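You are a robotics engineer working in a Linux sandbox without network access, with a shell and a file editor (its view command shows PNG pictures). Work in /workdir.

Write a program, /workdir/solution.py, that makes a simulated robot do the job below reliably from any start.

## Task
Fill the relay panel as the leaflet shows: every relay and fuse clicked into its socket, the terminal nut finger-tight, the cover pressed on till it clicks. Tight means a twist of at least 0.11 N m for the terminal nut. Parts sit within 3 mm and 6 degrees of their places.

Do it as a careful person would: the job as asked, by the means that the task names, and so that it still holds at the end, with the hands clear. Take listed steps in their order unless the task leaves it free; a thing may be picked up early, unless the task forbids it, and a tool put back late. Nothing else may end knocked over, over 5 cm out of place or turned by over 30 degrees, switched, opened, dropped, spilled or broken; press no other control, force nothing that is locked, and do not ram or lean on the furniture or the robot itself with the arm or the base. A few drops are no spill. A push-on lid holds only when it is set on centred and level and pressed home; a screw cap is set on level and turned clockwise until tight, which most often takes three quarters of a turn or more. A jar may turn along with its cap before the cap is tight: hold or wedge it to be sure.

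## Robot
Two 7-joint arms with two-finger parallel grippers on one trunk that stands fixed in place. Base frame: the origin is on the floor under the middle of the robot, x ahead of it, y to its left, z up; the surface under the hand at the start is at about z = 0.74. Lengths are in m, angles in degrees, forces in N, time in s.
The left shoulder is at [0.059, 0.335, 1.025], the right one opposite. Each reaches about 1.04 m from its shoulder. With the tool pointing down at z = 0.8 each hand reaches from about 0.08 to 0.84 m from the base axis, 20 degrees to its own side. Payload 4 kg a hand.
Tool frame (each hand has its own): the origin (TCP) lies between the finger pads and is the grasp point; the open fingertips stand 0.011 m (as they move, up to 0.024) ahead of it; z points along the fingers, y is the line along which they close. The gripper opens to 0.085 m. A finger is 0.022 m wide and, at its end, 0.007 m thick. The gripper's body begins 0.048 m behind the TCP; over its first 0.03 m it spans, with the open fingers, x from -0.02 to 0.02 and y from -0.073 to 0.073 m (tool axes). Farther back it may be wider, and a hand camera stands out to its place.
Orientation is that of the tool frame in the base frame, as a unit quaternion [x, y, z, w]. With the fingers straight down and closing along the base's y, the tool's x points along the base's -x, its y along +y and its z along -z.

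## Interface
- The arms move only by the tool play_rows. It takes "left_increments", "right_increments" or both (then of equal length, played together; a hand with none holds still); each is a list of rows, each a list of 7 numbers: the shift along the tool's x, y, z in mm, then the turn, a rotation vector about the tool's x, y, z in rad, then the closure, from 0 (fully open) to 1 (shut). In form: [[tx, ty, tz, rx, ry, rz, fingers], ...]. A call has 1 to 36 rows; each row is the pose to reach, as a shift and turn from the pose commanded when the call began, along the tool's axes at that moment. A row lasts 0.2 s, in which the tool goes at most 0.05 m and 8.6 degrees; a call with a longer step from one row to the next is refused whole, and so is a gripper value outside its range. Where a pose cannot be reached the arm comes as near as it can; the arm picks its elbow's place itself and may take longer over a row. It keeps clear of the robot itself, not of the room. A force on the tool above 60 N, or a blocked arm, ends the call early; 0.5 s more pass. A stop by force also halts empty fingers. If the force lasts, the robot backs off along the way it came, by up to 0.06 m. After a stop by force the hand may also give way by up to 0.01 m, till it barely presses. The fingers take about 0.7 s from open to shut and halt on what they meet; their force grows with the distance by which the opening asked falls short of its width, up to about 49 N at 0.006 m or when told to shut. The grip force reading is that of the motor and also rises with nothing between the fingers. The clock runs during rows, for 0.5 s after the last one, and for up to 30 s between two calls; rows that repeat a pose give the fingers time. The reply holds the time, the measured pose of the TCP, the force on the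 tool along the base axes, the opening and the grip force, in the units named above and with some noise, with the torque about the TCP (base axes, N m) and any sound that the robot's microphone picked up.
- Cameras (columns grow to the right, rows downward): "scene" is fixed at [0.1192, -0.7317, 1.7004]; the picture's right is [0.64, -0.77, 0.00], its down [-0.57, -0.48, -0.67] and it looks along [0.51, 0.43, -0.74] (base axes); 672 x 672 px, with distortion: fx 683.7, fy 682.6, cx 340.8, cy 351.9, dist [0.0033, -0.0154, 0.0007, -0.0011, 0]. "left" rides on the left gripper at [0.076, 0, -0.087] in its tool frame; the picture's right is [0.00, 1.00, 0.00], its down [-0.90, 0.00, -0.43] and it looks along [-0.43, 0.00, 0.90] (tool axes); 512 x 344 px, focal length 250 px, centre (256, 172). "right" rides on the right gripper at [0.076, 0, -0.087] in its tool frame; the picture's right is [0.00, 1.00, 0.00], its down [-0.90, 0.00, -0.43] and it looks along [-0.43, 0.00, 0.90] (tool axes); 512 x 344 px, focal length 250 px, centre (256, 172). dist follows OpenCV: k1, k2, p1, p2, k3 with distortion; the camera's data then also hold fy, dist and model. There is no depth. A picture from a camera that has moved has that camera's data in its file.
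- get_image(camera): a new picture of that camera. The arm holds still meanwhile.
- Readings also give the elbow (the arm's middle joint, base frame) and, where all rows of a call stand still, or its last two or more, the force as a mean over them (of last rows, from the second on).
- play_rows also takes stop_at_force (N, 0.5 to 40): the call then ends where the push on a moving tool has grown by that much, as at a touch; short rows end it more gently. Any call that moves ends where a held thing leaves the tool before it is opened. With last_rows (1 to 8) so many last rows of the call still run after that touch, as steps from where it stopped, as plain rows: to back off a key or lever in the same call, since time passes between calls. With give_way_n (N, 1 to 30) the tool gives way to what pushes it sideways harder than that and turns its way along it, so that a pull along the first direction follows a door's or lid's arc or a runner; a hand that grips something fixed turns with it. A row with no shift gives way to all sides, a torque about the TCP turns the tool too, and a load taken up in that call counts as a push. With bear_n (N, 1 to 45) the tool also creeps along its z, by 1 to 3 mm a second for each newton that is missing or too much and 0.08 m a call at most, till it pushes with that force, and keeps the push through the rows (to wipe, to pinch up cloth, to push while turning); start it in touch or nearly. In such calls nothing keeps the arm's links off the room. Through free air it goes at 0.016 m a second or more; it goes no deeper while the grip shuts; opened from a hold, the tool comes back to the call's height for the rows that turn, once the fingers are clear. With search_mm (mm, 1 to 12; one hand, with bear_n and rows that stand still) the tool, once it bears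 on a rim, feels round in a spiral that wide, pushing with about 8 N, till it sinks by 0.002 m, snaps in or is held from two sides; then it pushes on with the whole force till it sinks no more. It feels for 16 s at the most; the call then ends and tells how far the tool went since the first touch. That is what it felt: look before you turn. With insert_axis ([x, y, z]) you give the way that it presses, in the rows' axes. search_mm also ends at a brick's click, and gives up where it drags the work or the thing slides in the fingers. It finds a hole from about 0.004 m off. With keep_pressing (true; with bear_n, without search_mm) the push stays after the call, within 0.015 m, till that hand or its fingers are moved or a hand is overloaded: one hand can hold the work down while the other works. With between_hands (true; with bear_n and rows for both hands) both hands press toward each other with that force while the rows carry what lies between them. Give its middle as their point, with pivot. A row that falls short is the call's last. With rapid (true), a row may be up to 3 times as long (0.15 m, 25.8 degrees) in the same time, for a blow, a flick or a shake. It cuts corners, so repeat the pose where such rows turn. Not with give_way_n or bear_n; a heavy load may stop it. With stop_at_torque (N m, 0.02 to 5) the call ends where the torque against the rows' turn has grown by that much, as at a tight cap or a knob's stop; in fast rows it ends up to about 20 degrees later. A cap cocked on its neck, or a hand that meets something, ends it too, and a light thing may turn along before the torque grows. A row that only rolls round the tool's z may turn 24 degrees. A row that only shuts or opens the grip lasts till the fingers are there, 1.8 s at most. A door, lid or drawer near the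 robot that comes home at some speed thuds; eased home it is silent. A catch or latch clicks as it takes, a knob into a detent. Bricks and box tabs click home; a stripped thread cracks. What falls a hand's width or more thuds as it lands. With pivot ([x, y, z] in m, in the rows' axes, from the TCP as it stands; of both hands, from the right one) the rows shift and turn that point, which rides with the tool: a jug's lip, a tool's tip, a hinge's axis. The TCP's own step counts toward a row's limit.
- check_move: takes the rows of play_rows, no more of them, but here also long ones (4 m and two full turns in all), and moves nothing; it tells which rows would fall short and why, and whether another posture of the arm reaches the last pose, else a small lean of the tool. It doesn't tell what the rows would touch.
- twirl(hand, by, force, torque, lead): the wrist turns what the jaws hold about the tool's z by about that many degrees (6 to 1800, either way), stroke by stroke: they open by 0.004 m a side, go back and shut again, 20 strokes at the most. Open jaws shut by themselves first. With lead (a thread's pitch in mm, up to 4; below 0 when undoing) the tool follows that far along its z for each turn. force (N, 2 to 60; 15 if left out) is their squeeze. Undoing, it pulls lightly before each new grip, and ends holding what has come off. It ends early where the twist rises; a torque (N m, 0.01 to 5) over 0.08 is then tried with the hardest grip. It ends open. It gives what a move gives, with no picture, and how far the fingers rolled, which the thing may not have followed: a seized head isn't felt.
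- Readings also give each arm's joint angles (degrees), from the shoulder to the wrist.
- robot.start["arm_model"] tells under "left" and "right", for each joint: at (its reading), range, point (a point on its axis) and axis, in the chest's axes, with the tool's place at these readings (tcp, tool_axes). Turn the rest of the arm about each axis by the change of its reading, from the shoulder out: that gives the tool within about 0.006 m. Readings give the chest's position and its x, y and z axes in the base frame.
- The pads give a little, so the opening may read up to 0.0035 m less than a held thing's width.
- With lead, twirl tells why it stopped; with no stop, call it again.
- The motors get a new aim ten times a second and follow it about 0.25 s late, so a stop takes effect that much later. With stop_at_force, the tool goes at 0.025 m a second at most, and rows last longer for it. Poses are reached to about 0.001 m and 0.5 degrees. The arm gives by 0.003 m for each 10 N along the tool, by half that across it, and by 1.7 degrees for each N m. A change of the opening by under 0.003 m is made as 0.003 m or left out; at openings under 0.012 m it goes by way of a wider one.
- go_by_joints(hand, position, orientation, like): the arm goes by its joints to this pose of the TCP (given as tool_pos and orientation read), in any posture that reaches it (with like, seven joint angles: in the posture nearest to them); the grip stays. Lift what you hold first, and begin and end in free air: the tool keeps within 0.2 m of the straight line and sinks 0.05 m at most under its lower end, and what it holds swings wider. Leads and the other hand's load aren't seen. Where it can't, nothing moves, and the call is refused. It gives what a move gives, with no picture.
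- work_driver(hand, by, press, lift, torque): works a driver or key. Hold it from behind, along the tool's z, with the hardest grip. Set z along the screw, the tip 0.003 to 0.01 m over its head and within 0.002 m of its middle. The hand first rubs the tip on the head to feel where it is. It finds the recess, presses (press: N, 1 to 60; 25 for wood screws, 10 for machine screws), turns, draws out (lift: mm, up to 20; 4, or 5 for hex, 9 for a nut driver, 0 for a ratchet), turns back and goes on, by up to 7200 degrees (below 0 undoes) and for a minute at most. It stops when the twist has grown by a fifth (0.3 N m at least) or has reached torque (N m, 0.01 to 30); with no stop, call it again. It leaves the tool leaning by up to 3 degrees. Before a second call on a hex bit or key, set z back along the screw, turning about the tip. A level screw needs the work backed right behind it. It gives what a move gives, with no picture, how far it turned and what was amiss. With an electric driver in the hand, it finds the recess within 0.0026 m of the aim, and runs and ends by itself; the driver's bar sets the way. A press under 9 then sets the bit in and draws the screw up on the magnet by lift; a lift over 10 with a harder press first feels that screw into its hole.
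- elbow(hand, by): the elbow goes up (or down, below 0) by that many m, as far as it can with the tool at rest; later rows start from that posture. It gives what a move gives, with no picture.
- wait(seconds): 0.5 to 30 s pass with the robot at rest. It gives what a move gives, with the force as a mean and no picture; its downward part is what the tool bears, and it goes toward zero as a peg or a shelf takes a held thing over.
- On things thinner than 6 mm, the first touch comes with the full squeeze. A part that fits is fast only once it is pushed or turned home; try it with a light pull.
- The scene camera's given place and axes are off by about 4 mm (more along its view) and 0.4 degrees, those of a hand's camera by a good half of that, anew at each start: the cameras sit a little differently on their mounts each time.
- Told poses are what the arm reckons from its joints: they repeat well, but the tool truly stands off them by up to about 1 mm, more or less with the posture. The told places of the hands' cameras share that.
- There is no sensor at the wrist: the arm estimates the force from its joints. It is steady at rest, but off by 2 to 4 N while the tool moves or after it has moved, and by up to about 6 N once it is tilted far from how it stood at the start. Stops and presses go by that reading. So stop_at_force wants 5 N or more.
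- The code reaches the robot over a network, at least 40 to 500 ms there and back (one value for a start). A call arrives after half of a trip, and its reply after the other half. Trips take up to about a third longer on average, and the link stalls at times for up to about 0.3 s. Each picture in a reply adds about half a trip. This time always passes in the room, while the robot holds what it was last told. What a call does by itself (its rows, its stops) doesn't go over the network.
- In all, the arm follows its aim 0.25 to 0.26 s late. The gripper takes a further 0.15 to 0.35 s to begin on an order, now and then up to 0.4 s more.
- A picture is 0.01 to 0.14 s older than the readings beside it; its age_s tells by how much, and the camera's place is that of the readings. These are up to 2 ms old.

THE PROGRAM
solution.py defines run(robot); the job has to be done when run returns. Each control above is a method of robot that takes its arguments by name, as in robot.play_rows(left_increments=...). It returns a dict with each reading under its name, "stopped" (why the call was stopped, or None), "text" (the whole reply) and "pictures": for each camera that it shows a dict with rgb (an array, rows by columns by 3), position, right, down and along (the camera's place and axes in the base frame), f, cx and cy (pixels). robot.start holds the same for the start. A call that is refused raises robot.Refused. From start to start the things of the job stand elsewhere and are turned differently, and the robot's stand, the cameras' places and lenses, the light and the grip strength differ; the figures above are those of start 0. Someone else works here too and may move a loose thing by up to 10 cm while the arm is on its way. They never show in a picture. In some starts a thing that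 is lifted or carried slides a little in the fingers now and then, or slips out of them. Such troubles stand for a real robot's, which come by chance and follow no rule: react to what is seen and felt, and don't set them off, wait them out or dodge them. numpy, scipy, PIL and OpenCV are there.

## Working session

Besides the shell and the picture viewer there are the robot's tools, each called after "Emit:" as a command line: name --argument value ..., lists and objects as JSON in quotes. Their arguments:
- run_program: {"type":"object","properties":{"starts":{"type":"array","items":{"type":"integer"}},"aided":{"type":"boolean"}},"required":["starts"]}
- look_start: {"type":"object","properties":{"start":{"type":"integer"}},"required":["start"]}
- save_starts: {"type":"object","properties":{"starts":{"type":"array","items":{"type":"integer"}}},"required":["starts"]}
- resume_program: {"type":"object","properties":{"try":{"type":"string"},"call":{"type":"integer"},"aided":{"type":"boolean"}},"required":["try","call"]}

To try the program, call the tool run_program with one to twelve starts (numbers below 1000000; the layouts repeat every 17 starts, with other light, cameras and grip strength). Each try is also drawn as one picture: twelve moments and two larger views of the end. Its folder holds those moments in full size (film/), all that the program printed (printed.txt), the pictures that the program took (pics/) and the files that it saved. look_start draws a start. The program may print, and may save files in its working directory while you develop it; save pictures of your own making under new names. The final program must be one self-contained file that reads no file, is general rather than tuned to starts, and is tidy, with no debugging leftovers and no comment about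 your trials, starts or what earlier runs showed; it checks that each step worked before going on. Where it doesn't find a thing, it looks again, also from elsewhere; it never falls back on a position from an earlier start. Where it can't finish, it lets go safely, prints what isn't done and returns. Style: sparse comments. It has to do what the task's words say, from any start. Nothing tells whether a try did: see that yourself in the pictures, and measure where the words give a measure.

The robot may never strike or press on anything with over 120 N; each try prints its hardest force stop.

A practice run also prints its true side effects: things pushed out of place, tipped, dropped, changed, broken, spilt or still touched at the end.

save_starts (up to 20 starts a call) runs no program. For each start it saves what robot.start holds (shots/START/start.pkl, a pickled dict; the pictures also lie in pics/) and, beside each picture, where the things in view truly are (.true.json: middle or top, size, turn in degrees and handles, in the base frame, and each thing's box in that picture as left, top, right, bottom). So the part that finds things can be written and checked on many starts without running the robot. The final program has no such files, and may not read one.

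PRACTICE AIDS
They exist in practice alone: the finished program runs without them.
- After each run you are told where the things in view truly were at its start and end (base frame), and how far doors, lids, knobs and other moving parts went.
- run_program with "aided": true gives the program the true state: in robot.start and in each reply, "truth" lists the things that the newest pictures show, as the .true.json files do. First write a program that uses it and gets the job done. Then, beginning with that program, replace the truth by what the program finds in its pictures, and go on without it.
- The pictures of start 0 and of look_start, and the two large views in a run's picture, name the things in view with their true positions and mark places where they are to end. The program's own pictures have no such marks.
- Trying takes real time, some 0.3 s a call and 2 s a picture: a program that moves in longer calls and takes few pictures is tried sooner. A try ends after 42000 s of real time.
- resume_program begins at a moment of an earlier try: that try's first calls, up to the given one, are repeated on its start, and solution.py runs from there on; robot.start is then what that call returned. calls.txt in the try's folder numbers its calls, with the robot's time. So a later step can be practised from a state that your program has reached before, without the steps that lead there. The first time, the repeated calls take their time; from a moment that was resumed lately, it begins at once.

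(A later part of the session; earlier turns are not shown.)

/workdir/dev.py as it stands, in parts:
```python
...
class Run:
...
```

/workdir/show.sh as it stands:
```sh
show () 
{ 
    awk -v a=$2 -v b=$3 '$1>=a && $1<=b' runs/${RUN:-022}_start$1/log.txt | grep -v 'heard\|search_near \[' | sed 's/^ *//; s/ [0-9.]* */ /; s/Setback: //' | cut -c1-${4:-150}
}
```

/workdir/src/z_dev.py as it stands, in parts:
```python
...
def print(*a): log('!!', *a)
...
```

```bash
cd /workdir && . ./show.sh && RUN=023 show 11 1533 1680 170 | head -50; RUN=023 show 6 1270 1400 170 | head -30
```

```text
1533 screw_on left
1533 TEST SPILL nut
1536 !! the nut slipped out of the left hand.
1536 note detour=[0.29 0.48 1.02]
1547 search_near -> missing []
1547 plan -> nut at [ 0.514 -0.127  0.751] q0.71 tilt85 err [-0.4  0.4  1.3] t90 right move c6.9 w27 o43 lean0
1547 pick nut
1554 plan -> nut at [ 0.513 -0.127  0.751] q0.67 tilt88 err [-0.9 -0.   1.1] t90 right move c6.9 w27 o43 lean0
1558 close_on -> 26.5 F[ 1.7  2.  -0.6]
1560 lay_down right
1565 plan -> nut at [0.45  0.005 0.753] q0.67 tilt87 err [-63.8 131.6   2.9] t90 left move c6.9 w27 o43 lean0
1565 pick nut
1573 plan -> nut at [0.45  0.004 0.75 ] q0.67 tilt92 err [-1.6  0.1 -0. ] t90 left move c6.9 w27 o43 lean0
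1577 close_on -> 26.5 F[ 2.2  0.3 -1.5]
1579 lay_down left
1584 plan -> nut at [0.449 0.006 0.751] q0.67 tilt92 err [-2.6  2.   1.3] t90 left move c6.9 w27 o43 lean0
1584 pick nut
1591 plan -> nut at [0.45  0.005 0.75 ] q0.68 tilt93 err [-1.   0.9  0. ] t90 left move c6.9 w27 o43 lean0
1595 close_on -> 26.5 F[1.3 1.  2.6]
1597 lay_down left
1602 plan -> nut at [0.449 0.005 0.752] q0.68 tilt93 err [-1.5  1.   2. ] t90 left move c6.9 w27 o43 lean0
1602 pick nut
1609 plan -> nut at [0.45  0.005 0.75 ] q0.67 tilt92 err [-0.9  0.8  0.1] t90 left move c6.9 w27 o43 lean0
1613 close_on -> 26.5 F[-0.1 -0.8  2.4]
1615 lay_down left
1620 plan -> nut at [0.45  0.005 0.751] q0.67 tilt92 err [-1.4  1.2  0.9] t90 left move c6.9 w27 o43 lean0
1620 pick nut
1627 plan -> nut at [0.45  0.004 0.75 ] q0.66 tilt92 err [-0.9  0.5  0.1] t90 left move c6.9 w27 o43 lean0
1631 close_on -> 26.5 F[2.  2.9 1.1]
1633 lay_down left
1638 plan -> nut at [0.45  0.006 0.751] q0.66 tilt92 err [-1.4  1.6  1.3] t90 left move c6.9 w27 o43 lean0
1638 pick nut
1645 plan -> nut at [0.45  0.005 0.75 ] q0.67 tilt92 err [-1.7  0.  -0.1] t90 left move c6.9 w27 o43 lean0
1649 close_on -> 26.5 F[-0.6  2.1 -0.2]
1651 lay_down left
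1656 plan -> nut at [0.45  0.005 0.752] q0.67 tilt92 err [-2.2  0.2  2. ] t90 left move c6.9 w27 o43 lean0
1656 pick nut
1663 plan -> nut at [0.451 0.004 0.75 ] q0.66 tilt92 err [-1.3  0.4  0.2] t90 left move c6.9 w27 o43 lean0
1667 close_on -> 26.5 F[0.6 2.2 2.4]
1669 lay_down left
1674 plan -> nut at [0.449 0.005 0.751] q0.66 tilt92 err [-2.8  1.3  1.4] t90 left move c6.9 w27 o43 lean0
1674 pick nut
1271 close_on -> 9.0 F[0.8 2.4 5. ]
1275 measure_load -> blue fuse at [ 0.46  -0.001  0.807] q0.46 tilt42 err [ 0.1 -0.8  0.2] t43 in hand [-0.   0.  18.4] 0.2
1276 insert right
1276 TEST SPILL blue fuse
1280 !! the blue fuse slipped out of the right hand.
1289 search_near -> missing []
1289 plan -> blue fuse at [ 0.591 -0.138  0.775] q0.62 tilt6 right move c7.6 w29 o39 lean6
1289 pick blue fuse
1296 plan -> blue fuse at [ 0.593 -0.139  0.788] q0.52 tilt176 right pass c3.8 w29 o39 lean7
1300 close_on -> 28.8 F[-1.2  1.2  5.2]
1302 hand_over right
1302 note detour=[ 0.46 -0.02  0.88]
1310 measure_load -> blue fuse at [0.46  0.003 0.868] q0.43 tilt98 err [0.6 0.5 0.5] t98 in hand [ 0.5  0.  29.2] 173.0
1314 close_on -> 9.0 F[ 3.  -2.4 -1. ]
1318 measure_load -> blue fuse at [0.459 0.004 0.868] q0.29 tilt98 err [ 0.1  1.5 -0.1] t98 in hand [ 0.9  0.  17.8] 0.3
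1319 insert left
1320 note detour=[ 0.57 -0.05  0.86]
1321 . go_by_joints stopped (left hand): the held thing left the tool; the commanded pose is now the measured one
1321 !! the blue fuse slipped out of the left hand.
1330 search_near -> missing []
1330 plan -> blue fuse at [0.411 0.184 0.756] q0.59 tilt179 err [-0.4 -0.1 -1. ] t180 left pass c2.2 w29 o45 lean9
1330 pick blue fuse
1337 plan -> blue fuse at [0.411 0.184 0.756] q0.58 tilt179 err [-0.3 -0.  -0.8] t180 left pass c2.1 w29 o45 lean10
1341 close_on -> 28.8 F[-1.   0.   0.8]
1343 hand_over left
1344 REFUSED go_by_joints it found no way there; nothing moved
1346 !! the blue fuse slipped out of the left hand.
1363 search_near -> missing [('fuse', 'blue')]
1363 survey 
```

```bash
cd /workdir && cat src/f_plan.py
```

```text
# ---------------------------------------------------------------- keeping clear

TABLE_TOP = (shift(z=TABLE), [box(3000, 3000, (-500, 0))])
HAND_POINTS = np.vstack([skin(b, 16 * MM) for b in HAND_BOXES])


class Solids:
    """Boxes to keep clear of, from a list of (pose, boxes)."""

    def __init__(self, things):
        boxes = [(T, b) for T, group in things for b in group]
        self.R = np.array([T[:3, :3] for T, _ in boxes])
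        self.centre = np.array([apply(T, b.mean(0)) for T, b in boxes])
        self.half = np.array([(b[1] - b[0]) / 2 for _, b in boxes])

    def distances(self, points, which=slice(None)):
        over = np.abs((points - self.centre[which, None]) @ self.R[which]) - self.half[which, None]
        return np.linalg.norm(np.maximum(over, 0), axis=2) + np.minimum(over.max(2), 0)

    def clearance(self, points, most=0.03):
        middle = (points.min(0) + points.max(0)) / 2
        near = self.distances(middle[None])[:, 0] < np.linalg.norm(points - middle, axis=1).max() + most
        return min(most, self.distances(points, near).min()) if near.any() else most

    def admit(self, T, width, tips=MM, rest=5 * MM, spare=0.0):
        """Whether a hand at this pose stays this far from the boxes, its fingertips taken wider by the spare."""
        pads, links = finger_points(round(width, 3), spare)
        return all(self.clearance(apply(T, points), margin + MM) >= margin
                   for points, margin in ((pads, tips), (links, (tips + rest) / 2), (HAND_POINTS, rest)))


@functools.lru_cache(None)
def finger_points(width, spare):
    boxes = finger_boxes(width)
    pads = [skin(b + np.array([[-1, -1, 0], [1, 1, 0]]) * spare, 4 * MM) for b in boxes[0::4] + boxes[1::4]]
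    return np.vstack(pads), np.vstack([skin(b, 9 * MM) for b in boxes[2::4] + boxes[3::4]])


def hand(T, width):
    return T, HAND_BOXES + finger_boxes(width)


def is_clear(solids, arm, poses):
    """Whether a hand and its load pass through these poses; they may come near things only at the ends."""
    groups = [*finger_points(round(arm.width, 3), 0.0), HAND_POINTS]
    groups += [apply(arm.load.T, arm.load.kind.skin)] if arm.load else []
    rooms = (min(solids.clearance(apply(T, points)) for points in groups) for T in [poses[0], poses[-1], *poses[1:-1]])
    first, last = next(rooms), next(rooms)
    way = np.cumsum([np.dot(gap(A, B), (1, MM)) for A, B in zip(poses, poses[1:])])
    needed = np.minimum(0.02, np.minimum(first + 0.15 * way, last + 0.15 * (way[-1] - way))) - 2 * MM
    return all(room >= max(need, min(first, last, 2 * MM) - MM) for room, need in zip(rooms, needed))


def straight(A, B):
    return [A, *between(A, B, 0.015)]


def joint_path(arm, start, end):
    """The poses of a move by the joints, or None if it sags or strays."""
    count = max(2, math.ceil(np.abs(end - start).max() / 0.05))
    poses = [arm.forward(q)[0] for q in np.linspace(start, end, count + 1)]
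    places = np.array([T[:3, 3] for T in poses])
    strays = np.linalg.norm(places - np.linspace(places[0], places[-1], count + 1), axis=1).max() > 0.18
    return None if strays or places[:, 2].min() < places[[0, -1], 2].min() - 0.04 else poses


def raised(T, height):
    rise = max(0.0, height - T[2, 3])
    return shift(-rise * ramp(T[0, 3], 0.55, 0.8) * 0.6, 0, rise) @ T


def sighting(eye, yaw, lean=0.0, toward=0.0):
    """The pose of a hand that points down, but for a lean, with its camera at this place."""
    R = Rotation.from_rotvec(np.cross(heading(toward), UP) * math.radians(lean)).as_matrix() @ axes(-UP, heading(yaw))
    return pose(R, np.array(eye) - R @ CAMERA_AT)


def survey_poses(arm):
    s = arm.sign
    return [sighting((x, s * y, z), s * yaw, lean, s * toward) for x, y, z, yaw, lean, toward in [
        (0.40, 0.40, 1.08, -170, 0, 0), (0.38, 0.12, 1.08, -170, 0, 0), (0.56, 0.05, 1.05, -150, 25, 0),
        (0.58, 0.36, 1.07, -170, 25, 0), (0.56, 0.42, 1.08, -90, 0, 0), (0.56, 0.22, 1.08, -90, 0, 0),
        (0.56, 0.02, 1.08, -90, 0, 0), (0.52, 0.08, 1.08, 0, 0, 0), (0.54, 0.40, 1.08, 0, 0, 0),
        (0.58, 0.36, 1.08, 90, 0, 0), (0.56, 0.14, 1.0, 90, 0, 0)]]


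def panel_poses(arm, panel):
    eyes = [(55, y, 0) for y in (-95, 0, 95)] + [(-55, y, -165 * arm.sign) for y in (95, 0, -95)]
    return [sighting(apply(panel, (x * MM, y * MM, 0.225)), yaw) for x, y, yaw in eyes]


def viewpoints(arm, hover, point, solids, width, count=2, scale=1.0):
    """Poses near a hover pose from which the hand's camera sees a point from other sides."""
    q, options, chosen = arm.solve(hover), [], [hover]
    for x, y, z in itertools.product((0, -40, -75), (-70, -35, 0, 35, 70), (0, -35)):
        T = hover @ shift(x * scale * MM, y * scale * MM, z * MM)
        T[2, 3] = max(T[2, 3], hover[2, 3] - 0.01)
        eye = apply(T, CAMERA_AT)
        ray = (point - eye) @ T[:3, :3] @ CAMERA_AXES
        if ((np.abs(ray[:2]) < ray[2] * np.array([0.8, 0.52])).all() and solids.admit(T, width, 0.015, 0.012)
                and solids.clearance(np.linspace(point, eye, 20)[2:]) > 0 and arm.solve(T, q) is not None):
            options.append(T)
    for _ in range(min(count, len(options))):
        chosen.append(max(options, key=lambda T: min(angle(*(apply(A, CAMERA_AT) - point for A in (T, C))) for C in chosen)))
    return chosen[::-1]


# ---------------------------------------------------------------- grips

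STATION = np.array([0.46, 0.0, TABLE + 0.07])
HOVER = 70 * MM
DRAG_COST = 10
LEAST_SHARE = 0.65
# how far each finger stands off the part, the spare room around it, and what so tight a fit costs
ROOM = [(8 * MM, 2.5 * MM, 0.0), (5 * MM, 1.5 * MM, 0.5), (3 * MM, 0.5 * MM, 1.3), (5 * MM, 0.0, 1.7), (2 * MM, 0.0, 2.2)]


@dataclass(eq=False)
class Grip:
    """A tool pose in a part's frame, and what it is for: "seat", "pass" to the other hand, or "move".

    With a pull it is no grip but a place for the shut fingertips: "low" or "high" behind the part, or on its "top"."""
    F: np.ndarray
    width: float
    purpose: str
    cost: float = 0.0
    opening: float = OPEN
    arm: Arm = None
    pull: np.ndarray = None


def jaw_frames(kind):
    """Frames in a part whose y is a line that the jaws can close along, with the width there."""
    size = kind.body[1] - kind.body[0]
    yaws = (0, 45, 90, 135) if kind is NUT else (0, 90)
    frames = [(shift(*kind.middle) @ turn("z", yaw), size[0 if yaw else 1]) for yaw in yaws]
    lengthwise = shift(z=size[2] - kind.length / 2) @ turn("x", 90), kind.length
    return frames + [lengthwise] * (kind is not COVER)


def squared(part, width, slack=0.0):
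    """A part's pose in the tool frame once jaws at this opening have centred it; None if it cannot be that wide."""
    frames = [A for A, size in jaw_frames(part.kind)
              if -2.5 * MM < width - size < 2 * MM + slack and abs((part.T @ A)[1, 1]) > 0.7]
    if not frames:
        return None
    A = max(frames, key=lambda A: abs((part.T @ A)[1, 1]))
    J = part.T @ A
    R = Rotation.align_vectors([[0, np.sign(J[1, 1]), 0]], [J[:3, 1]])[0].as_matrix()
    return pose(R @ J[:3, :3], J[:3, 3] * (1, 0, 1)) @ inv(shift(*NUT.middle) if part.kind is NUT and A[2, 2] > 0.5 else A)


def pad_area(kind, F, width):
    """How much of the part's body lies between the pads, in square mm; none if a pad would miss the blades' ends."""
    def covered(points):
        local = apply(inv(F), points)
        return local[(np.abs(local[:, 0]) < 11 * MM) & (local[:, 2] < tip(width) - 1.5 * MM), 0]

    if abs(F[2, 1]) > 0.7 and np.ptp(np.r_[covered(kind.prongs), kind.middle @ F[:3, 0] - F[:3, 3] @ F[:3, 0]]) < 9 * MM:
        return 0.0
    return len(covered(kind.filling)) / len(kind.filling) * np.prod(kind.body[1] - kind.body[0]) / width / MM ** 2


def top_grips(kind, yaws):
    """Grips from the top by which a part can be seated, the straightest first."""
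    hold, reach = {FUSE: (14, 9), RELAY: (18, 8), NUT: (14, 6)}[kind]
    for pitch, yaw in itertools.product((0,) if kind is NUT else (0, 4, -4, 8, -8, 12, -12, 17, -17, 22, -22), yaws):
        width = 2 * kind.body[1, 0 if yaw % 180 else 1]
        beyond = (reach - 9 * math.sin(math.radians(abs(pitch)))) * MM
        F = shift(z=hold * MM) @ turn("z", yaw) @ turn("y", pitch) @ DOWN @ shift(z=beyond - tip(width))
        yield Grip(F, width, "seat", (pitch / 10) ** 2)


def side_grips(part):
    """All grips from roughly above, with their costs."""
    kind, grips = part.kind, []
    tipped = max(0, angle(part.T[:3, 2], UP) - 50)
    for frame, width in jaw_frames(kind):
        passable = kind is not NUT and 20 * MM < width < 30 * MM
        slant = 90 - angle((part.T @ frame)[:3, 1], UP)
        for pitch, share in itertools.product(range(-180, 180, 10), (0, 0.5, 1)):
            skew = share * slant
            if abs(skew) > 35 or (share and abs(skew) < 4):
                continue
            A = frame @ turn("y", pitch) @ DOWN
            A = min((A @ turn("x", s * skew) for s in (1, -1)), key=lambda B: abs((part.T @ B)[2, 1]))
            lean = angle((part.T @ A)[:3, 2], -UP)
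            if lean > 56:
                continue
            blades = -np.sign(A[2, 0]) if abs(A[2, 0]) > 0.3 else 0
            passing = passable and abs(pitch) >= 80 and abs(skew) < 9
            for side, depth in itertools.product((-5, 0, 5), (9, 6, 4, 2.5, 1, -0.5, -2, -4)):
                F = A @ shift(side * MM, 0, depth * MM - tip(width))
                area = pad_area(kind, F, width)
                if area < 18:
                    continue
                cost = (lean / 32) ** 2 + 65 / area + (skew / 11) ** 2 + 0.02 * abs(depth - 6)
                if kind is NUT:
                    cost += max(0, abs(pitch) - tipped) / 12 if frame[2, 2] > 0.5 else 2.5
                cost += 0.05 * abs(side - 5 * blades) + ((abs(pitch) - 95) / 70) ** 2 if passing else 0.03 * abs(side)
                for flip in (0, 180):
                    turned = F @ turn("z", flip)
                    grips.append(Grip(turned, width, "pass" if passing else "move", cost + 0.8 * (passing and turned[2, 0] > 0.3)))
    return grips


def pinches(part, lane):
    """Upright grips in all directions, by whatever corners stand out: good enough to move a small part out of a gap."""
    points = part.kind.tips if part.kind is NUT else part.kind.skin
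    for yaw, depth in itertools.product(range(0, 360, 10), () if part.kind is RELAY else (6, 4, 2.5)):
        for side in (-5, 0, 5) if yaw % 90 else range(-7, 8):
            A = inv(part.T) @ downward(part.at, lane + yaw) @ shift(side * MM, 0, depth * MM)
            x, y, z = apply(inv(A), points).T
            caught = y[(np.abs(x) < 12 * MM) & (z < 0)]
            width = np.ptp(caught)
            yield Grip(A @ shift(0, caught.min() + width / 2, -tip(width)), width, "move", 2.2 + 0.05 * (abs(side) - depth))


def seating(arm, F, width, seat, solids):
    """The tool pose that puts a part so held on its seat, or None."""
    options = []
    for flip in (0, 180) if angle(F[:3, 2], -UP) < 28 else ():
        T = seat @ turn("z", flip) @ F
        q = arm.solve(shift(z=0.05) @ T)
        if q is not None and abs(q[6]) < 2.8 and solids.admit(T, width + 4 * MM, 0.5 * MM):
            options.append((abs(q[6]) + 0.5 * abs(q[6] - arm.q[6]), T))
    return min(options, key=lambda option: option[0])[1] if options else None


def meeting(solids, *poses):
    """Poses of hands that point at the origin, moved to the lowest point over the station where they have room."""
    for rise in np.arange(0, 0.13, 0.02):
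        placed = [shift(*STATION + rise * UP) @ T @ shift(z=-20 * MM) for T in poses]
        if all(solids.admit(T, 0.05, 0.035, 0.02) for T in placed):
            break
    return placed


def presenting(arm, F, solids):
    """The pose in which a hand with this grip offers the part's top to the other hand."""
    apart = np.clip(angle(F[:3, 2], -UP), 80, 150)
    lean = turn("x", -arm.sign * apart / 2)
    T = max((lean @ turn("z", yaw) @ DOWN for yaw in (90, -90)), key=lambda T: (T @ inv(F))[:3, 2] @ (0, -arm.sign, 1))
    return meeting(solids, T, pose(axes(-(T @ inv(F))[:3, 2], (1, 0, 0))))[0]


def taking(arm, part, giver, seat, solids, margin=1.8 * MM):
    """The grip by which an arm takes a part from the giver's hand (pose, opening) and can seat it, or None."""
    closing = (inv(part.T) @ giver[0])[:3, 1]
    yaws = (0, 180) if abs(closing[0]) > abs(closing[1]) else (90, 270)
    if part.kind is FUSE and yaws != (0, 180):
        return None
    other = Solids([hand(*giver)])
    for grip in top_grips(part.kind, yaws):
        grip.opening = grip.width + 16 * MM
        for shallower in (0, 3 * MM, 6 * MM):
            F = grip.F @ shift(z=-shallower)
            T = part.T @ F
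            if not all(other.admit(T, width, margin, margin + 1.2 * MM) for width in (grip.opening, grip.width)):
                continue
            q, grip.F = arm.solve(T), F
            if (q is not None and abs(q[6]) < 2.6 and arm.solve(T @ shift(z=-0.05)) is not None
                    and solids.admit(T, grip.opening) and seating(arm, F, grip.width, seat, solids) is not None):
                return grip
            break
    return None


def reachable(grip, part, arm, solids):
    """Fills in the arm and the widest opening with which it gets to this grip; False if there is none."""
    T = part.T @ grip.F
    if not arm.in_range(T) or not solids.admit(T, grip.width, 1.2 * MM):
        return False
    if grip.purpose == "move" and not solids.admit(T, LEAST_SHARE * grip.width, -MM):
        return False
    for stand_off, spare, cost in ROOM:
        opening = grip.width + 2 * stand_off
        if all(solids.admit(T @ shift(z=-back), opening, 1.2 * MM, spare=spare) for back in (0, 0.02, 0.045, HOVER)):
            q = arm.solve(T)
            if q is None or abs(q[6]) > 2.85 or arm.solve(T @ shift(z=-HOVER), q) is None:
                return False
            grip.arm, grip.opening, grip.cost = arm, opening, grip.cost + cost
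            return True
    return False


def times_tried(T, poses):
    return sum(np.linalg.norm(A[:3, 3] - T[:3, 3]) < 0.02 and abs(np.sum(A[:3, 1:3] * T[:3, 1:3], 0)).min() > 0.94
               for A in poses)


def choose_grip(arms, part, seat, solids, failed=(), lane=0):
    """The best grip on a loose part on its way to a seat (None: just out of the way), or None."""
    kind, extra = part.kind, {}
    from_top = list(top_grips(kind, {FUSE: (0, 180), RELAY: (0, 90, 180, 270), NUT: range(0, 360, 45)}[kind]))
    for arm in arms:
        seats = (g.cost for g in from_top if seat is not None and seating(arm, g.F, g.width, seat, solids) is not None)
        extra[arm] = min(next(seats, np.inf), 9)
    options, sideways = [], [*side_grips(part), *pinches(part, lane)]
    for arm, other in (arms, arms[::-1]):
        far = np.linalg.norm((part.at - arm.shoulder)[:2]) + 30 * max(0.0, -arm.sign * part.at[1] - 0.2)
        for grip in sideways:
            options.append(replace(grip, purpose="move", arm=arm, cost=grip.cost + far + 4.5))
            if grip.purpose == "pass" and extra[other] < 9:
                options.append(replace(grip, arm=arm, cost=grip.cost + far + extra[other]))
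        if extra[arm] < 9 and part.T[2, 2] > 0.6:
            options += [replace(grip, arm=arm, cost=grip.cost + far) for grip in from_top]
    for grip in options:
        T = part.T @ grip.F
        grip.cost += 0.07 * (3 - np.sum(grip.arm.aim[:3, :3] * T[:3, :3]))
        grip.cost += 2 * times_tried(T, failed)
    best = None
    for grip in sorted(options, key=lambda grip: grip.cost):
        if best and grip.cost >= best.cost:
            break
        if not reachable(grip, part, grip.arm, solids) or (best and grip.cost >= best.cost):
            continue
        if grip.purpose == "seat" and kind is not NUT and seating(grip.arm, grip.F, grip.width, seat, solids) is None:
            continue
        if grip.purpose == "pass":
            T = presenting(grip.arm, grip.F, solids)
            held = replace(part, T=T @ inv(grip.F) @ shift(z=-2 * MM))
            if grip.arm.solve(T) is None or not taking(arms[arms[0] is grip.arm], held, (T, grip.width), seat, solids):
                continue
        best = grip
    return best


def pulls(part, things, yaw):
    """Shifts that slide a part to a place with more room or nearer to the robot, the best first."""
    points, options = apply(part.T, part.kind.skin) + 3 * MM * UP, []
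    least = min(things.clearance(points), 0) - 2 * MM
    for direction, length in itertools.product(range(0, 360, 30), (0.014, 0.025, 0.045, 0.08, 0.13)):
        pull = heading(yaw + direction) * length
        x, y, _ = end = part.at + pull
        if 0.3 < x < max(0.79, part.at[0]) and all(things.clearance(points + share * pull) > least
                                                   for share in np.linspace(0.1, 1, 10)):
            room = min(things.distances(end[None]).min(), 0.05)
            options.append((room - 0.12 * length - 0.5 * max(0, x - 0.73) - 0.5 * max(0, abs(y) - 0.4), pull))
    return [pull for _, pull in sorted(options, key=lambda option: -option[0])]


def touching(T, point):
    """The pose, turned like this one, in which the lowest edge of the shut fingertips is at a point."""
    tips = rectangle(11, 7, tip(0) / MM) @ T[:3, :3].T
    return pose(T[:3, :3], point - tips[tips[:, 2] < tips[:, 2].min() + 2 * MM].mean(0))


def dragging(arms, part, pull, levels, solids, failed):
    """The way to move a part by a pull with the shut fingertips at one of these levels, or None."""
    points, body, way = apply(part.T, part.kind.skin), apply(part.T, skin(part.kind.body, 3 * MM)), unit(pull)
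    low, top = body[:, 2].min(), body[:, 2].max()
    heights = {"low": low + 3 * MM, "high": top - 4.5 * MM, "top": top}
    for lean, level, aside, arm, yaw in itertools.product(range(0, 51, 10), levels, (0, 30, -30), arms, (90, -90, 0, 180)):
        T = sighting(part.at, bearing(pull) + yaw, lean, bearing(part.at - arm.shoulder) + aside)
        crest = body[body[:, 2] > heights[level] - 2.5 * MM].mean(0)
        T = touching(T, np.r_[crest[:2], heights[level]])
        if level != "top":
            pads, met = apply(T, finger_points(0.0, 0.0)[0]), points[points[:, 2] > heights[level]]
            T[:3, 3] -= way * ((pads[pads[:, 2] < top + 2 * MM] @ way).max() - (met @ way).min() + 2.5 * MM)
        path = [*(shift(*share * pull) @ T for share in np.linspace(0, 1, 6)), T @ shift(z=-0.03), T @ shift(z=-HOVER)]
        if times_tried(T, failed) or not all(arm.in_range(A) and solids.admit(A, 0.0, 1.5 * MM) for A in path):
            continue
        q = arm.solve(T)
        if q is not None and abs(q[6]) < 2.6 and all(arm.solve(A, q) is not None for A in path):
            return Grip(inv(part.T) @ T, 0.0, level, DRAG_COST, 0.0, arm, pull)
    return None


def resting(arm, spot, solids):
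    """The tool pose that lets the hand's load rest at a spot, lying flat (the nut: standing), or None."""
    part = arm.load
    axis = part.T[:3, 2]
    if part.kind is NUT and abs(axis[1]) > 0.5:
        up = -UP
    elif part.kind is NUT:
        up = axis if axis[2] < -0.4 else np.cross(axis, (0, 1, 0)) * -np.sign(axis[0] + 1e-9)
    else:
        faces = part.T[:3, :2].T if part.kind is RELAY else part.T[:3, 1:2].T
        up = min(np.r_[faces, -faces], key=lambda face: face[2])
    lean = math.radians(min(angle(up, -UP), 50))
    up = math.sin(lean) * unit(up * (1, 1, 0)) - math.cos(lean) * UP
    points = np.vstack([apply(part.T, part.kind.tips), HAND_POINTS,
                        *(corners(b) for width in (arm.span, arm.span + 0.012) for b in finger_boxes(width))])
    options = []
    for yaw in range(0, 360, 30):
        T = turn("z", yaw) @ pose(axes(up, (0, 1, 0.1)).T)
        T[:3, 3] = spot - apply(T, part.at) * (1, 1, 0) + (1.5 * MM - apply(T, points)[:, 2].min()) * UP
        q = arm.solve(T)
        if q is not None and arm.solve(shift(z=0.05) @ T, q) is not None and solids.admit(T, arm.span + 0.012, 0.0, MM):
            options.append((np.abs(q - arm.q).max() + 0.5 * abs(q[6]), T))
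    return min(options, key=lambda option: option[0])[1] if options else None


def cover_grip(arms, cover, seat, solids):
    """A grip on the cover's handle: straight, to seat it, or else askew, to move it nearer. None if there is none."""
    width = 2 * COVER.body[1, 1]
    for skew, pitch in sorted(itertools.product(range(-30, 31, 6), range(-30, 31, 6)), key=lambda a: 6 * abs(a[0]) + abs(a[1])):
        options = []
        for arm, flip in itertools.product(arms, (0, 180)):
            height = 57 * MM + 0.011 * abs(math.sin(math.radians(pitch))) + 0.026 * abs(math.sin(math.radians(skew)))
            F = shift(z=height) @ turn("z", flip) @ turn("y", pitch) @ turn("x", skew) @ DOWN @ shift(z=-tip(width))
            T = cover.T @ F
            q = arm.solve(T)
            if q is None or abs(q[6]) > 2.85 or arm.solve(T @ shift(z=-0.1), q) is None or not solids.admit(T, 0.04, 0.0):
                continue
            seats = not skew and seating(arm, F, width, seat, solids) is not None
            cost = 10 * (not seats) + 3 * np.linalg.norm(cover.at - arm.shoulder) + 0.2 * abs(q[6])
            lifts = seats or (not skew and cover.T[2, 3] > TABLE + 6 * MM)
            options.append(Grip(F, width, "seat" if lifts else "move", cost, 0.04, arm))
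        if options:
            return min(options, key=lambda grip: grip.cost)
    return None
```

```bash
cd /workdir && grep -h -E 'plan -> nut.*tilt(6|7|8|9|1[0-9])[0-9]' runs/01[89]_start*/log.txt runs/02[012]_start*/log.txt | sed 's/^ *//' | cut -c1-150 | head -30; . ./show.sh; RUN=023 show 6 1340 1400 170 | head -12; RUN=023 show 16 1500 1920 170 | grep -A12 -E 'SPILL nut' | head -20;  RUN=023 show 3 1400 1920 170 | grep -A12 -E 'SPILL nut' | head -20
```

```text
1038 2164.2   plan -> nut at [ 0.394 -0.19   0.75 ] q0.69 tilt88 err [ 1.2 -0.5 -0.3] t90 right move c7.8 w22 o38 lean38
1139 2403.2  plan -> nut at [ 0.641 -0.407  0.75 ] q0.66 tilt84 err [0.  1.5 0.3] t90 right move c8.2 w22 o38 lean34
1147 2424.6   plan -> nut at [ 0.641 -0.407  0.75 ] q0.65 tilt88 err [ 0.2  1.8 -0. ] t90 right move c8.1 w22 o38 lean28
1364 2726.6  plan -> nut at [ 0.53  -0.173  0.752] q0.72 tilt91 err [-1.5  0.6  1. ] t90 right top c10.0 w0 o0 lean10 pull[-130.    0.    0.]
1371 2740.1   plan -> nut at [ 0.53  -0.173  0.752] q0.72 tilt91 err [-1.5  0.6  1. ] t90 right top c10.0 w0 o0 lean10 pull[-130.    0.    0.]
1396 2787.7  plan -> nut at [ 0.531 -0.172  0.752] q0.69 tilt90 err [-1.1 -0.4  1.3] t90 right top c10.0 w0 o0 lean10 pull[-69.  40.   0.]
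1403 2806.5   plan -> nut at [ 0.53  -0.172  0.753] q0.65 tilt87 err [-1.8 -0.4  2.5] t90 right top c10.0 w0 o0 lean10 pull[-69.  40.   0.]
1414 2823.0  plan -> nut at [ 0.53  -0.172  0.752] q0.62 tilt92 err [-1.5 -0.1  0.5] t90 left top c10.0 w0 o0 lean0 pull[-65. 113.   0.]
1422 2843.9   plan -> nut at [ 0.531 -0.172  0.751] q0.67 tilt85 err [-0.7 -0.2 -0.2] t90 None
1422 2843.9  plan -> nut at [ 0.531 -0.172  0.751] q0.67 tilt85 err [-0.7 -0.2 -0.2] t90 None
1471 2971.6  plan -> nut at [ 0.531 -0.172  0.751] q0.70 tilt92 err [-1.1  0.   0.1] t90 left top c10.0 w0 o0 lean0 pull[-69.  40.   0.]
1478 2995.7   plan -> nut at [ 0.533 -0.172  0.751] q0.67 tilt90 err [ 0.7  0.3 -0.2] t90 right top c10.0 w0 o0 lean10 pull[-69.  40.   0.]
1487 3019.6   plan -> nut at [ 0.53  -0.172  0.753] q0.64 tilt87 err [-1.5 -0.   1.6] t90 left top c10.0 w0 o0 lean0 pull[-69.  40.   0.]
1495 3038.2   plan -> nut at [ 0.532 -0.172  0.75 ] q0.67 tilt89 err [-0.4  0.1 -0.8] t90 left top c10.0 w0 o0 lean0 pull[-69.  40.   0.]
1507 3056.0  plan -> nut at [ 0.532 -0.172  0.751] q0.65 tilt85 err [-0.3  0.1  0.5] t90 left top c10.0 w0 o0 lean0 pull[-65. 113.   0.]
1513 3065.8   plan -> nut at [ 0.532 -0.172  0.751] q0.67 tilt85 err [-0.5 -0.3 -0.1] t90 right top c10.0 w0 o0 lean10 pull[-130.    0.    0.]
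1521 3086.4   plan -> nut at [ 0.532 -0.172  0.751] q0.67 tilt85 err [-0.5 -0.3 -0.1] t90 right top c10.0 w0 o0 lean10 pull[-130.    0.    0.]
1531 3103.4  plan -> nut at [ 0.53  -0.172  0.753] q0.66 tilt89 err [-1.9 -0.5  1.8] t90 right top c10.0 w0 o0 lean20 pull[-65. 113.   0.]
1537 3122.7   plan -> nut at [ 0.531 -0.173  0.752] q0.67 tilt92 err [-1.2 -0.8  1. ] t90 left top c10.0 w0 o0 lean0 pull[-65. 113.   0.]
1544 3136.6   plan -> nut at [ 0.532 -0.172  0.75 ] q0.67 tilt90 err [-0.3 -0.2 -0.7] t90 None
1544 3136.6  plan -> nut at [ 0.532 -0.172  0.75 ] q0.67 tilt90 err [-0.3 -0.2 -0.7] t90 None
1593 3255.7  plan -> nut at [ 0.531 -0.172  0.751] q0.70 tilt92 err [-1.   0.2  0.3] t90 left top c10.0 w0 o0 lean0 pull[-69.  40.   0.]
1600 3278.5   plan -> nut at [ 0.532 -0.172  0.751] q0.68 tilt90 err [-0.3 -0.   0.1] t90 left top c10.0 w0 o0 lean0 pull[-69.  40.   0.]
1612 3295.4  plan -> nut at [ 0.531 -0.172  0.751] q0.68 tilt86 err [-0.6 -0.2 -0.1] t90 left top c10.0 w0 o0 lean0 pull[-65. 113.   0.]
1618 3304.5   plan -> nut at [ 0.531 -0.172  0.751] q0.67 tilt85 err [-0.5 -0.2 -0.1] t90 right top c10.0 w0 o0 lean10 pull[-130.    0.    0.]
1627 3327.2   plan -> nut at [ 0.531 -0.172  0.751] q0.67 tilt85 err [-0.5 -0.2 -0.1] t90 right top c10.0 w0 o0 lean10 pull[-130.    0.    0.]
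1637 3344.4  plan -> nut at [ 0.53  -0.172  0.752] q0.66 tilt90 err [-1.7 -0.3  1.1] t90 right top c10.0 w0 o0 lean20 pull[-65. 113.   0.]
1643 3363.2   plan -> nut at [ 0.531 -0.173  0.752] q0.68 tilt92 err [-1.2 -0.7  0.6] t90 left top c10.0 w0 o0 lean0 pull[-65. 113.   0.]
1651 3382.2   plan -> nut at [ 0.531 -0.172  0.751] q0.67 tilt85 err [-0.7 -0.2  0.2] t90 None
1651 3382.2  plan -> nut at [ 0.531 -0.172  0.751] q0.67 tilt85 err [-0.7 -0.2  0.2] t90 None
1341 close_on -> 28.8 F[-1.   0.   0.8]
1343 hand_over left
1344 REFUSED go_by_joints it found no way there; nothing moved
1346 !! the blue fuse slipped out of the left hand.
1363 search_near -> missing [('fuse', 'blue')]
1363 survey 
```

```bash
cd /workdir && cat dev.py | head -80; cat src/g_bench.py
```

```text
import glob, pickle, time, sys
from vw import sheet, crop, load
exec(''.join(open(f).read() for f in sorted(glob.glob('/workdir/src/[a-y]_*.py'))))
np.set_printoptions(suppress=True,linewidth=200,precision=3); cv2.setNumThreads(1)
def mkviews(S,grey=None):
    if grey is None: grey={c:Camera(table_colour([p for p in S if p['cam']==c])) for c in SIDES}
    V=[]
    for p in S:
        v=View(p,grey[p['cam']]); v.raw=p['rgb']; v.cam=p['cam']
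        for side in SIDES:
            v.block(p['T'][side],[grown(b,MM) for b in finger_boxes(p['width'][side])]+(HAND_BOXES[:1] if side==p['cam'] else HAND_BOXES))
        V.append(v)
    return V
def truths(S):
    out={}
    for p in S:
        for t in p['truth'] or []:
            out[(t['name'],*np.round(t['centre'][:2],2))]=t
    o=[]
    for t in out.values():
        if not any(u['name']==t['name'] and np.linalg.norm(np.subtract(u['centre'],t['centre']))<.006 for u in o): o.append(t)
    return o
def drawshape(v,shape,T,r=None,s=None,col=(0,255,255),im=None):
    P=apply(T,shape.points); eye=apply(inv(T),v.eye)[None]
    vis=((eye@shape.one.T>(shape.one*shape.points).sum(1))|(eye@shape.two.T>(shape.two*shape.points).sum(1)))[0]
    vis[shape.wire]=~hidden(shape.points[shape.wire],eye,shape.core)[0]
    c,d=v.project(apply(T,shape.middle))
    if r is None: c,r,s=np.array([256,172.]),np.array([256,172]),s or 1
    else: r=r*v.f/d; s=s/(2*r)
    if im is None: im=crop(v.raw,c,r,s*1.0001)
    for p,a,l in zip(P[vis],shape.along[vis]@T[:3,:3].T,shape.length[vis]):
        U,d=v.project(np.array([p-a*l*.25,p+a*l*.25]))
        if d.min()<.02: continue
        U=np.clip((U-c+r)*s*16,-1e6,1e6).astype(int)
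        cv2.line(im,tuple(U[0]),tuple(U[1]),col,1,cv2.LINE_AA,4)
    return im
def tname(t): return ('red',NUT) if 'nut' in t['name'] else (t['name'].split()[0],RELAY if 'relay' in t['name'] else FUSE)
def tparts(S): return [t for t in truths(S) if not any(k in t['name'] for k in('cover','leaf','holder'))]
def tcentre(p): return apply(p.T,[0,0,{RELAY:.007,FUSE:.0055,NUT:.0095,COVER:.0385}[p.kind]])

KIND={k.name:k for k in (RELAY,FUSE,NUT,COVER)}
def mkpart(f): return Part(KIND[f[0]],f[1],f[2].copy())
class Run:
    def __init__(s,name):
        s.d='/workdir/runs/'+name; s.start,s.L=load(s.d+'/record.pkl'); c=load(s.d+'/cases.pkl'); s.cases=c['cases']; s.panel=c['panel']
        s.cams={k:Camera(**v) for k,v in c['cams'].items()}
    def state(s,i):
        r=next(e[2] for e in s.L[i-1::-1] if e[0]!='get_image' and not isinstance(e[2],str))
        return {h:(pose(Rotation.from_quat(r[h+'_orientation']).as_matrix(),r[h+'_tool_pos']),r[h+'_gripper_width']) for h in SIDES}
    def rgb(s,i):
        P=sorted(glob.glob(s.d+'/pics/*.png'),key=lambda f:int(f.split('/')[-1].split('_')[0]))[3:]
        return cv2.imread(P[sum(e[0]=='get_image' for e in s.L[:i])-1])[...,::-1].copy()
    def view(s,i,holder=None,fixtures=(),grow=MM):
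        _,kw,r=s.L[i-1]; c=kw['camera']; p=dict(r['pictures'][c],rgb=s.rgb(i)); v=View(p,s.cams[c]); v.raw=p['rgb']; v.truth=r.get('truth'); v.cam=c; v.hands=st=s.state(i)
        for h in SIDES: v.block(st[h][0],[grown(b,grow) for b in finger_boxes(st[h][1])]+HAND_BOXES[:1 if h==c else None])
        for T,b in fixtures: v.block(T,b)
        if holder: v.told=inv(st[holder][0])@v.told
        return v
def truth_of(views,part,T):
    c=tcentre(replace(part,T=T))
    ts=[t for v in views for t in v.truth or [] if part.kind.name in t['name'] and (part.kind in (NUT,COVER) or part.colour in t['name'])]
    t=min(ts[::-1],key=lambda t:np.linalg.norm(c-t['centre'])) if ts else None
    return t
def mkbench(R,c,key='after'):
    b=Bench(); b.panel=R.panel; b.fixtures=lambda but=None:list(c['fixtures']); b.loose=[mkpart(f) for f in c[key]]; return b
def case_before(R,i,tag='update'): return [c for c in R.cases if c['tag']==tag and c['views'][-1]<=i][-1]
def arms_of(R): return [Arm(R.start,s) for s in SIDES]


# ---------------------------------------------------------------- what is known of the table

STOCK = Counter((kind, colour) for step in STEPS[:-1] for kind, colour, _ in step)
DULL = ("grey", "black")
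LEAST_QUALITY = {"grey": 0.04, "black": 0.17}


class Bench:
    def __init__(self):
        self.panel = self.tray = self.leaflet = self.cover = self.tray_place = None
        self.loose, self.seated, self.ruled_out = [], [], []

    def fixtures(self, but=None):
        things = [(self.panel, PANEL_BOXES), (self.tray, TRAY_BOXES)]
        if self.leaflet is not None:
            things.append((self.leaflet @ LEAFLET_FACE, LEAFLET_BOXES))
        things += [(part.T, part.kind.boxes) for part in (*self.seated, self.cover) if part and part is not but]
        return [(T, boxes) for T, boxes in things if T is not None]

    def things(self, but=None):
        return self.fixtures(but) + [(part.T, part.kind.boxes) for part in self.loose if part is not but]

    def solids(self, but=None, more=()):
        walls = [] if self.panel is None else [(shift(*self.panel[:3, 3]), WALLS)]
        return Solids([TABLE_TOP, *walls, *self.things(but), *more])

    def missing(self):
        return STOCK - Counter((part.kind, part.colour) for part in self.loose + self.seated)

    def undone(self, steps):
        """The parts of these steps that are not on their places."""
        return [(kind, colour, place) for step in steps for kind, colour, place in step
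                if not any(np.allclose(part.T, self.panel @ place) for part in self.seated)]

    def of_sort(self, kind, colour):
        return [part for part in self.loose if (part.kind, part.colour) == (kind, colour)]

    def find_fixtures(self, views, cameras):
        """Finds the large things in views from all over the table, and blocks them out of these views."""
        self.tray = self.leaflet = self.cover = None
        if self.panel is None:
            found = [search_flat(views, probes, range(-30, 31, 2)) for probes in (PANEL_PROBES, TRAY_PROBES)]
            if found[0][1] < 0.35:
                raise Trouble("the panel is not to be seen")
            shapes, poses = zip(*((shape, T) for shape, (T, score) in zip((PANEL, TRAY), found) if score > 0.35))
            radii = (6, 6, 5, 5, 4, 4, 3, 3, 2, 2, 2, 1.5, 1.5, 1.5)
            self.panel = adjust(views, shapes, poses, (5, 5, 0, 0, 0, 2), radii, cameras)[0]
        self.block_out(views)
        self.tray = find_flat(views, TRAY, TRAY_PROBES, range(-44, 45, 2), 0.5)
        self.tray_place = self.tray if self.tray_place is None else self.tray_place
        self.block_out(views)
        self.leaflet = find_flat(views, LEAFLET, LEAFLET_PROBES, range(-44, 45, 2), 0.5)
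        self.find_cover(views)
        self.block_out(views)

    def find_cover(self, views):
        T = find_flat(views, COVER.whole, COVER_PROBES, range(0, 180, 4), 0.6)
        self.cover = None if T is None else Part(COVER, "black", T)

    def update_cover(self, views):
        """Measures the cover by its handle; tells whether that is still there, and if not, looks for it."""
        fit = Fit(views, "black", self.cover.at)
        self.cover.T = fit.settle(COVER.bare, self.cover.T, (6, 6, 1.5, 0.5, 0.5, 4), (3 * MM, MM, 0))
        if fit.quality(COVER.bare, self.cover.T) > 0.35:
            return True
        self.find_cover(views)
        return False

    def block_out(self, views, but=None):
        for view, (T, boxes) in itertools.product(views, self.fixtures(but)):
            view.block(T, boxes)

    def over_panel(self, point):
        return (np.abs(apply(inv(self.panel), point)[:2]) < PANEL_BOXES[1][1, :2]).all()

    def on_tray(self, point):
        return self.tray is not None and (np.abs(apply(inv(self.tray), point)[:2]) < TRAY_BOXES[0][1, :2] + 0.01).all()

    def harmless(self, part, pull):
        """As much of a pull on a part as would leave the tray near its place if that came along; or None."""
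        if not self.on_tray(part.at):
            return pull
        pull = unit(pull) * min(np.linalg.norm(pull), 0.035)
        return pull if np.linalg.norm((self.tray - self.tray_place)[:3, 3] + pull) < 0.042 else None

    def blends_in(self, part):
        """Whether a part lies where it looks too much like the panel to be measured in the usual way."""
        return part.colour in DULL and self.over_panel(part.at)

    def has_room(self, part):
        return (self.solids(part).distances(apply(part.T, part.kind.filling[::7])).min(0) < -MM).mean() < 0.25

    def credible(self, part):
        """Whether a part shows clearly enough, and can be where it seems to be."""
        return (part.quality > LEAST_QUALITY.get(part.colour, 0.25) and not self.blends_in(part) and self.has_room(part)
                and part.at[0] > 0.2 and abs(part.at[1] - self.panel[1, 3]) < 0.64)

    def discover(self, views):
        """Looks in these views for the parts whose places are not known."""
        found = []
        for colour in sorted({colour for _, colour in self.missing()}):
            known = [part.at for part in self.loose if part.colour == colour]
            known += [at for at, shade in self.ruled_out if shade == colour]
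            for near, merit in spots(views, colour)[:8]:
                seeing = best_views(views, near, 6)
                if len(seeing) > 1 and all(np.linalg.norm((near - at)[:2]) > 12 * MM for at in known):
                    part = max((fit_part(seeing, kind, colour, near) for kind in KINDS[colour]), key=lambda p: p.quality)
                    found.append((part.quality + 0.5 * merit - 0.2 * self.over_panel(part.at), part))
        for _, part in sorted(found, key=lambda entry: -entry[0]):
            if (part.kind, part.colour) in self.missing() and self.credible(part):
                self.loose.append(part)

    def discover_fallen(self, views):
        """Looks for dull relays on the panel, in views that were compared with those of the empty panel."""
        places = [near for near, merit in spots(views, "changed") if merit > 0.25 and self.over_panel(near)]
        found = [fit_fallen(views, np.r_[near[:2], TABLE + 53 * MM], self.solids()) for near in places]
        for part in sorted(found, key=lambda part: -part.quality):
            if (RELAY, part.colour) in self.missing() and self.has_room(part):
                self.loose.append(part)

    def update(self, views, around):
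        """Measures the loose parts around a point anew, and forgets those that are no longer there."""
        for part in [part for part in self.loose if np.linalg.norm(part.at - around) < 0.09]:
            seeing = best_views(views, part.at, 6)
            if len(seeing) < 2:
                continue
            before = part.at
            new = fit_part(seeing, part.kind, part.colour, before)
            part.T, part.quality = new.T, new.quality
            if not self.credible(part):
                self.loose.remove(part)
                self.ruled_out.append((before, part.colour))
        self.discover(views)

    def free_spot(self):
        """A place on the table within easy reach of both hands, with room around it."""
        grid = np.array([(x, y, TABLE) for x in np.arange(0.39, 0.53, 0.015) for y in np.arange(-0.4, 0.4, 0.015)])
        room = Solids(self.things()).distances(grid).min(0)
        return grid[np.argmax(np.minimum(room, 0.08) - 0.08 * np.linalg.norm((grid - STATION)[:, :2], axis=1))]
```

```bash
cd /workdir && cat > t.py <<'E'
from dev import *
R=Run('023_start6')
for i in range(1336,1348):
    n,kw,r=R.L[i-1]
    if isinstance(r,str): print(i,n,'REF',kw,r[:100]); continue
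    if n=='get_image': print(i,n,[ (t['name'][:12],np.round(t['centre'],3)) for t in r.get('truth') or [] if 'blue' in t['name']]); continue
    print(i,n,r['clock'],np.round(r['left_tool_pos'],3),np.round(Rotation.from_quat(r['left_orientation']).as_matrix()[:,2],2),r['left_gripper_width'],np.round(r['left_joint angles']),(r.get('stopped') or '')[:60], len(kw.get('left_increments',[])), kw.get('position'), kw.get('like') and np.round(kw['like']))
E
OMP_NUM_THREADS=1 python t.py; cat src/c_rig.py
```

```text
1336 play_rows 2852.1 [0.412 0.197 0.837] [-0.02 -0.16 -0.99] 0.0451 [  -8.   30.  -28.  118.    9.   34. -109.]  3 None None
1337 get_image [('blue sixty a', array([0.411, 0.184, 0.757])), ('blue sixty a', array([ 0.612, -0.188,  0.788]))]
1338 play_rows 2853.9 [0.411 0.198 0.838] [-0.   -0.17 -0.99] 0.0451 [  -9.   29.  -29.  119.    8.   32. -108.]  1 None None
1339 play_rows 2856.1 [0.411 0.192 0.798] [-0.   -0.17 -0.99] 0.0451 [  -6.   35.  -26.  121.   13.   25. -112.]  3 None None
1340 play_rows 2859.3 [0.411 0.188 0.768] [-0.   -0.17 -0.99] 0.0451 [  -2.   39.  -23.  122.   14.   20. -113.]  12 None None
1341 play_rows 2861.3 [0.411 0.188 0.768] [-0.   -0.17 -0.99] 0.0288 [  -2.   39.  -23.  122.   14.   20. -113.]  1 None None
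1342 play_rows 2863.0 [0.411 0.187 0.788] [-0.   -0.17 -0.99] 0.0288 [  -4.   36.  -25.  121.   13.   23. -112.]  4 None None
1343 play_rows 2865.3 [0.41  0.199 0.837] [-0.   -0.17 -0.99] 0.0288 [  -9.   30.  -29.  119.    9.   32. -108.]  3 None None
1344 go_by_joints REF {'hand': 'left', 'position': [0.46, 0.019318516525781367, 0.9351763809020505], 'like': [-19.064046144800027, 51.55644305020469, -30.0005502469851, 115.24258663308687, -77.6801892826978, 53.6935775143735, 158.72453354947908], 'orientation': [-0.5609855267969309, 0.560985526796931, -0.43045933457687946, -0.4304593345768794]} it found no way there; nothing moved
1345 go_by_joints 2873.5 [0.354 0.093 0.854] [-0.28 -0.62 -0.73] 0.0288 [-14.  41. -30. 118. -34.  42.  25.]  0 [0.35478442948959943, 0.09310265244306981, 0.854173799253995] [-14.  41. -30. 117. -34.  43.  25.]
1346 go_by_joints 2876.7 [0.367 0.059 0.877] [-0.19 -0.6  -0.78] 0.0 [ -5.  33. -25. 118. -42.  40.  53.] stopped (left hand): the held thing left the tool; the comma 0 [0.46, 0.019318516525781367, 0.9351763809020505] [-19.  52. -30. 115. -78.  54. 159.]
1347 go_by_joints 2883.3 [0.32  0.049 0.945] [ 0.  0. -1.] 0.0 [ 26.  19. -28. 106.  10.  57. -58.]  0 [0.32000000000012, 0.048952636042891226, 0.944999999999965] [ 24.  19. -30. 106.  11.  57. -59.]


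class Rig:
    """The robot's controls, in terms of tool poses in the base frame."""

    def __init__(self, robot):
        self.robot = robot
        self.arms = [Arm(robot.start, side) for side in SIDES]
        self.sounds = ""
        self.lost = None

    def other(self, arm):
        return self.arms[arm is self.arms[0]]

    def holder(self):
        return next((arm for arm in self.arms if arm.load), None)

    def call(self, name, **arguments):
        try:
            return getattr(self.robot, name)(**arguments)
        except self.robot.Refused as refusal:
            raise Refusal(f"{name} was refused: {refusal}")

    def take_in(self, reply, arm, goal):
        """Reads the reply to a move; tells why the move stopped, or None."""
        for each in self.arms:
            each.read(reply)
        self.sounds += "".join(line for line in reply["text"].splitlines() if line.startswith("heard"))
        arrived = goal is not None and not reply["stopped"] and np.less(gap(arm.T, goal), (5 * MM, 3)).all()
        arm.aim = (goal if arrived else arm.T).copy()
        for each in self.arms:
            if each.load and each.width < each.span - 4 * MM:
                self.lost, each.load = replace(each.load, T=each.T @ each.load.T), None
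                raise Trouble(f"the {self.lost.name} slipped out of the {each.side} hand")
        return reply["stopped"]

    def clicked(self):
        return "snap" in self.sounds or "click" in self.sounds

    def play(self, arm, poses, closures=None, **options):
        """Plays these poses as rows; tells why the call stopped, or None."""
        closures = closures or [arm.closure] * len(poses)
        steps = [untwist(inv(arm.aim) @ T) for T in poses]
        rows = [[*(v[:3] / MM).tolist(), *v[3:].tolist(), closure] for v, closure in zip(steps, closures)]
        reply = self.call("play_rows", **{arm.side + "_increments": rows}, **options)
        arm.closure = closures[-1]
        return self.take_in(reply, arm, None if "bear_n" in options else poses[-1])

    def line(self, arm, T, step=0.04, **options):
        """Moves straight to a pose; tells why it stopped, or None."""
        poses = between(arm.aim, T, step)
        for i in range(0, len(poses), 30):
            stopped = self.play(arm, poses[i:i + 30], **options)
            if stopped:
                return stopped
        return None

    def check_arrival(self, arm, T, stopped):
        if stopped or gap(arm.T, T)[0] > 6 * MM:
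            raise (Trouble if stopped else Refusal)(f"the {arm.side} hand did not get there ({stopped or 'out of reach'})")

    def move(self, arm, T, step=0.04):
        if not np.less(gap(arm.aim, T), (0.2 * MM, 0.1)).all():
            self.check_arrival(arm, T, self.line(arm, T, step))

    def feel(self, arm, T, step=2.5 * MM, force=8):
        """Moves to a pose or till it touches something; tells how far it fell short."""
        self.line(arm, T, step, stop_at_force=force)
        return gap(arm.T, T)[0]

    def wiggle_in(self, arm):
        """Feels round for the way in under the load, and bears down once it is found."""
        self.play(arm, [arm.aim] * 5, bear_n=45, search_mm=4, insert_axis=(-arm.aim[2, :3]).tolist())

    def shove(self, arm):
        """Presses down firmly. The arm yields on a slant, so the aim leans toward the shoulder to keep the force upright."""
        deep = shift(*0.059 * unit(0.2 * heading(bearing(arm.shoulder - arm.aim[:3, 3])) - UP)) @ arm.aim
        if not self.line(arm, deep, 2 * MM, stop_at_force=40):
            arm.aim = deep
            self.line(arm, arm.T, 0.01)

    def holds_fast(self, arm):
        """Tries the load with a light pull."""
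        return self.feel(arm, shift(z=0.012) @ arm.aim, MM, 8) > 6 * MM

    def twirl(self, arm, degrees):
        """One stroke on the nut, clockwise or back; tells whether it met the torque."""
        reply = self.call("twirl", hand=arm.side, by=degrees, force=15, torque=TORQUE, lead=math.copysign(LEAD / MM, degrees))
        self.take_in(reply, arm, None)
        arm.closure = closure_for(arm.width)
        return "torque asked for" in reply["text"]

    def grip(self, arm, width):
        if abs(closure_for(width) - arm.closure) > 0.005:
            self.play(arm, [arm.aim], [closure_for(width)])

    def release(self, arm, by):
        arm.load = None
        self.grip(arm, arm.width + by)

    def swing(self, arm, T, q, splits=2):
        """Goes by the joints to a pose, in the posture q; a swing that is refused is tried in halves."""
        try:
            reply = self.call("go_by_joints", hand=arm.side, position=T[:3, 3].tolist(), like=np.degrees(q).tolist(),
                              orientation=Rotation.from_matrix(T[:3, :3]).as_quat().tolist())
        except Refusal:
            if not splits:
                raise
            half = (arm.q + q) / 2
            self.swing(arm, arm.forward(half)[0], half, splits - 1)
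            self.swing(arm, T, q, splits - 1)
        else:
            self.check_arrival(arm, T, self.take_in(reply, arm, T))

    @contextmanager
    def visiting(self, arm, opening=None):
        """Whatever happens meanwhile, the hand comes back the way it went; with no load, it opens first."""
        outside = arm.aim.copy()
        try:
            yield
        finally:
            if opening and not arm.load and arm.closure > closure_for(opening):
                self.grip(arm, opening)
            self.line(arm, outside, 0.02)

    def shoot(self, arm):
        """A picture by an arm's camera, with the boxes of the hands as they stand."""
        picture = self.call("get_image", camera=arm.side)["pictures"][arm.side]
        return picture, [(each.T, [grown(b, MM) for b in finger_boxes(each.width)] + HAND_BOXES[:1 if each is arm else None])
                         for each in self.arms]
```

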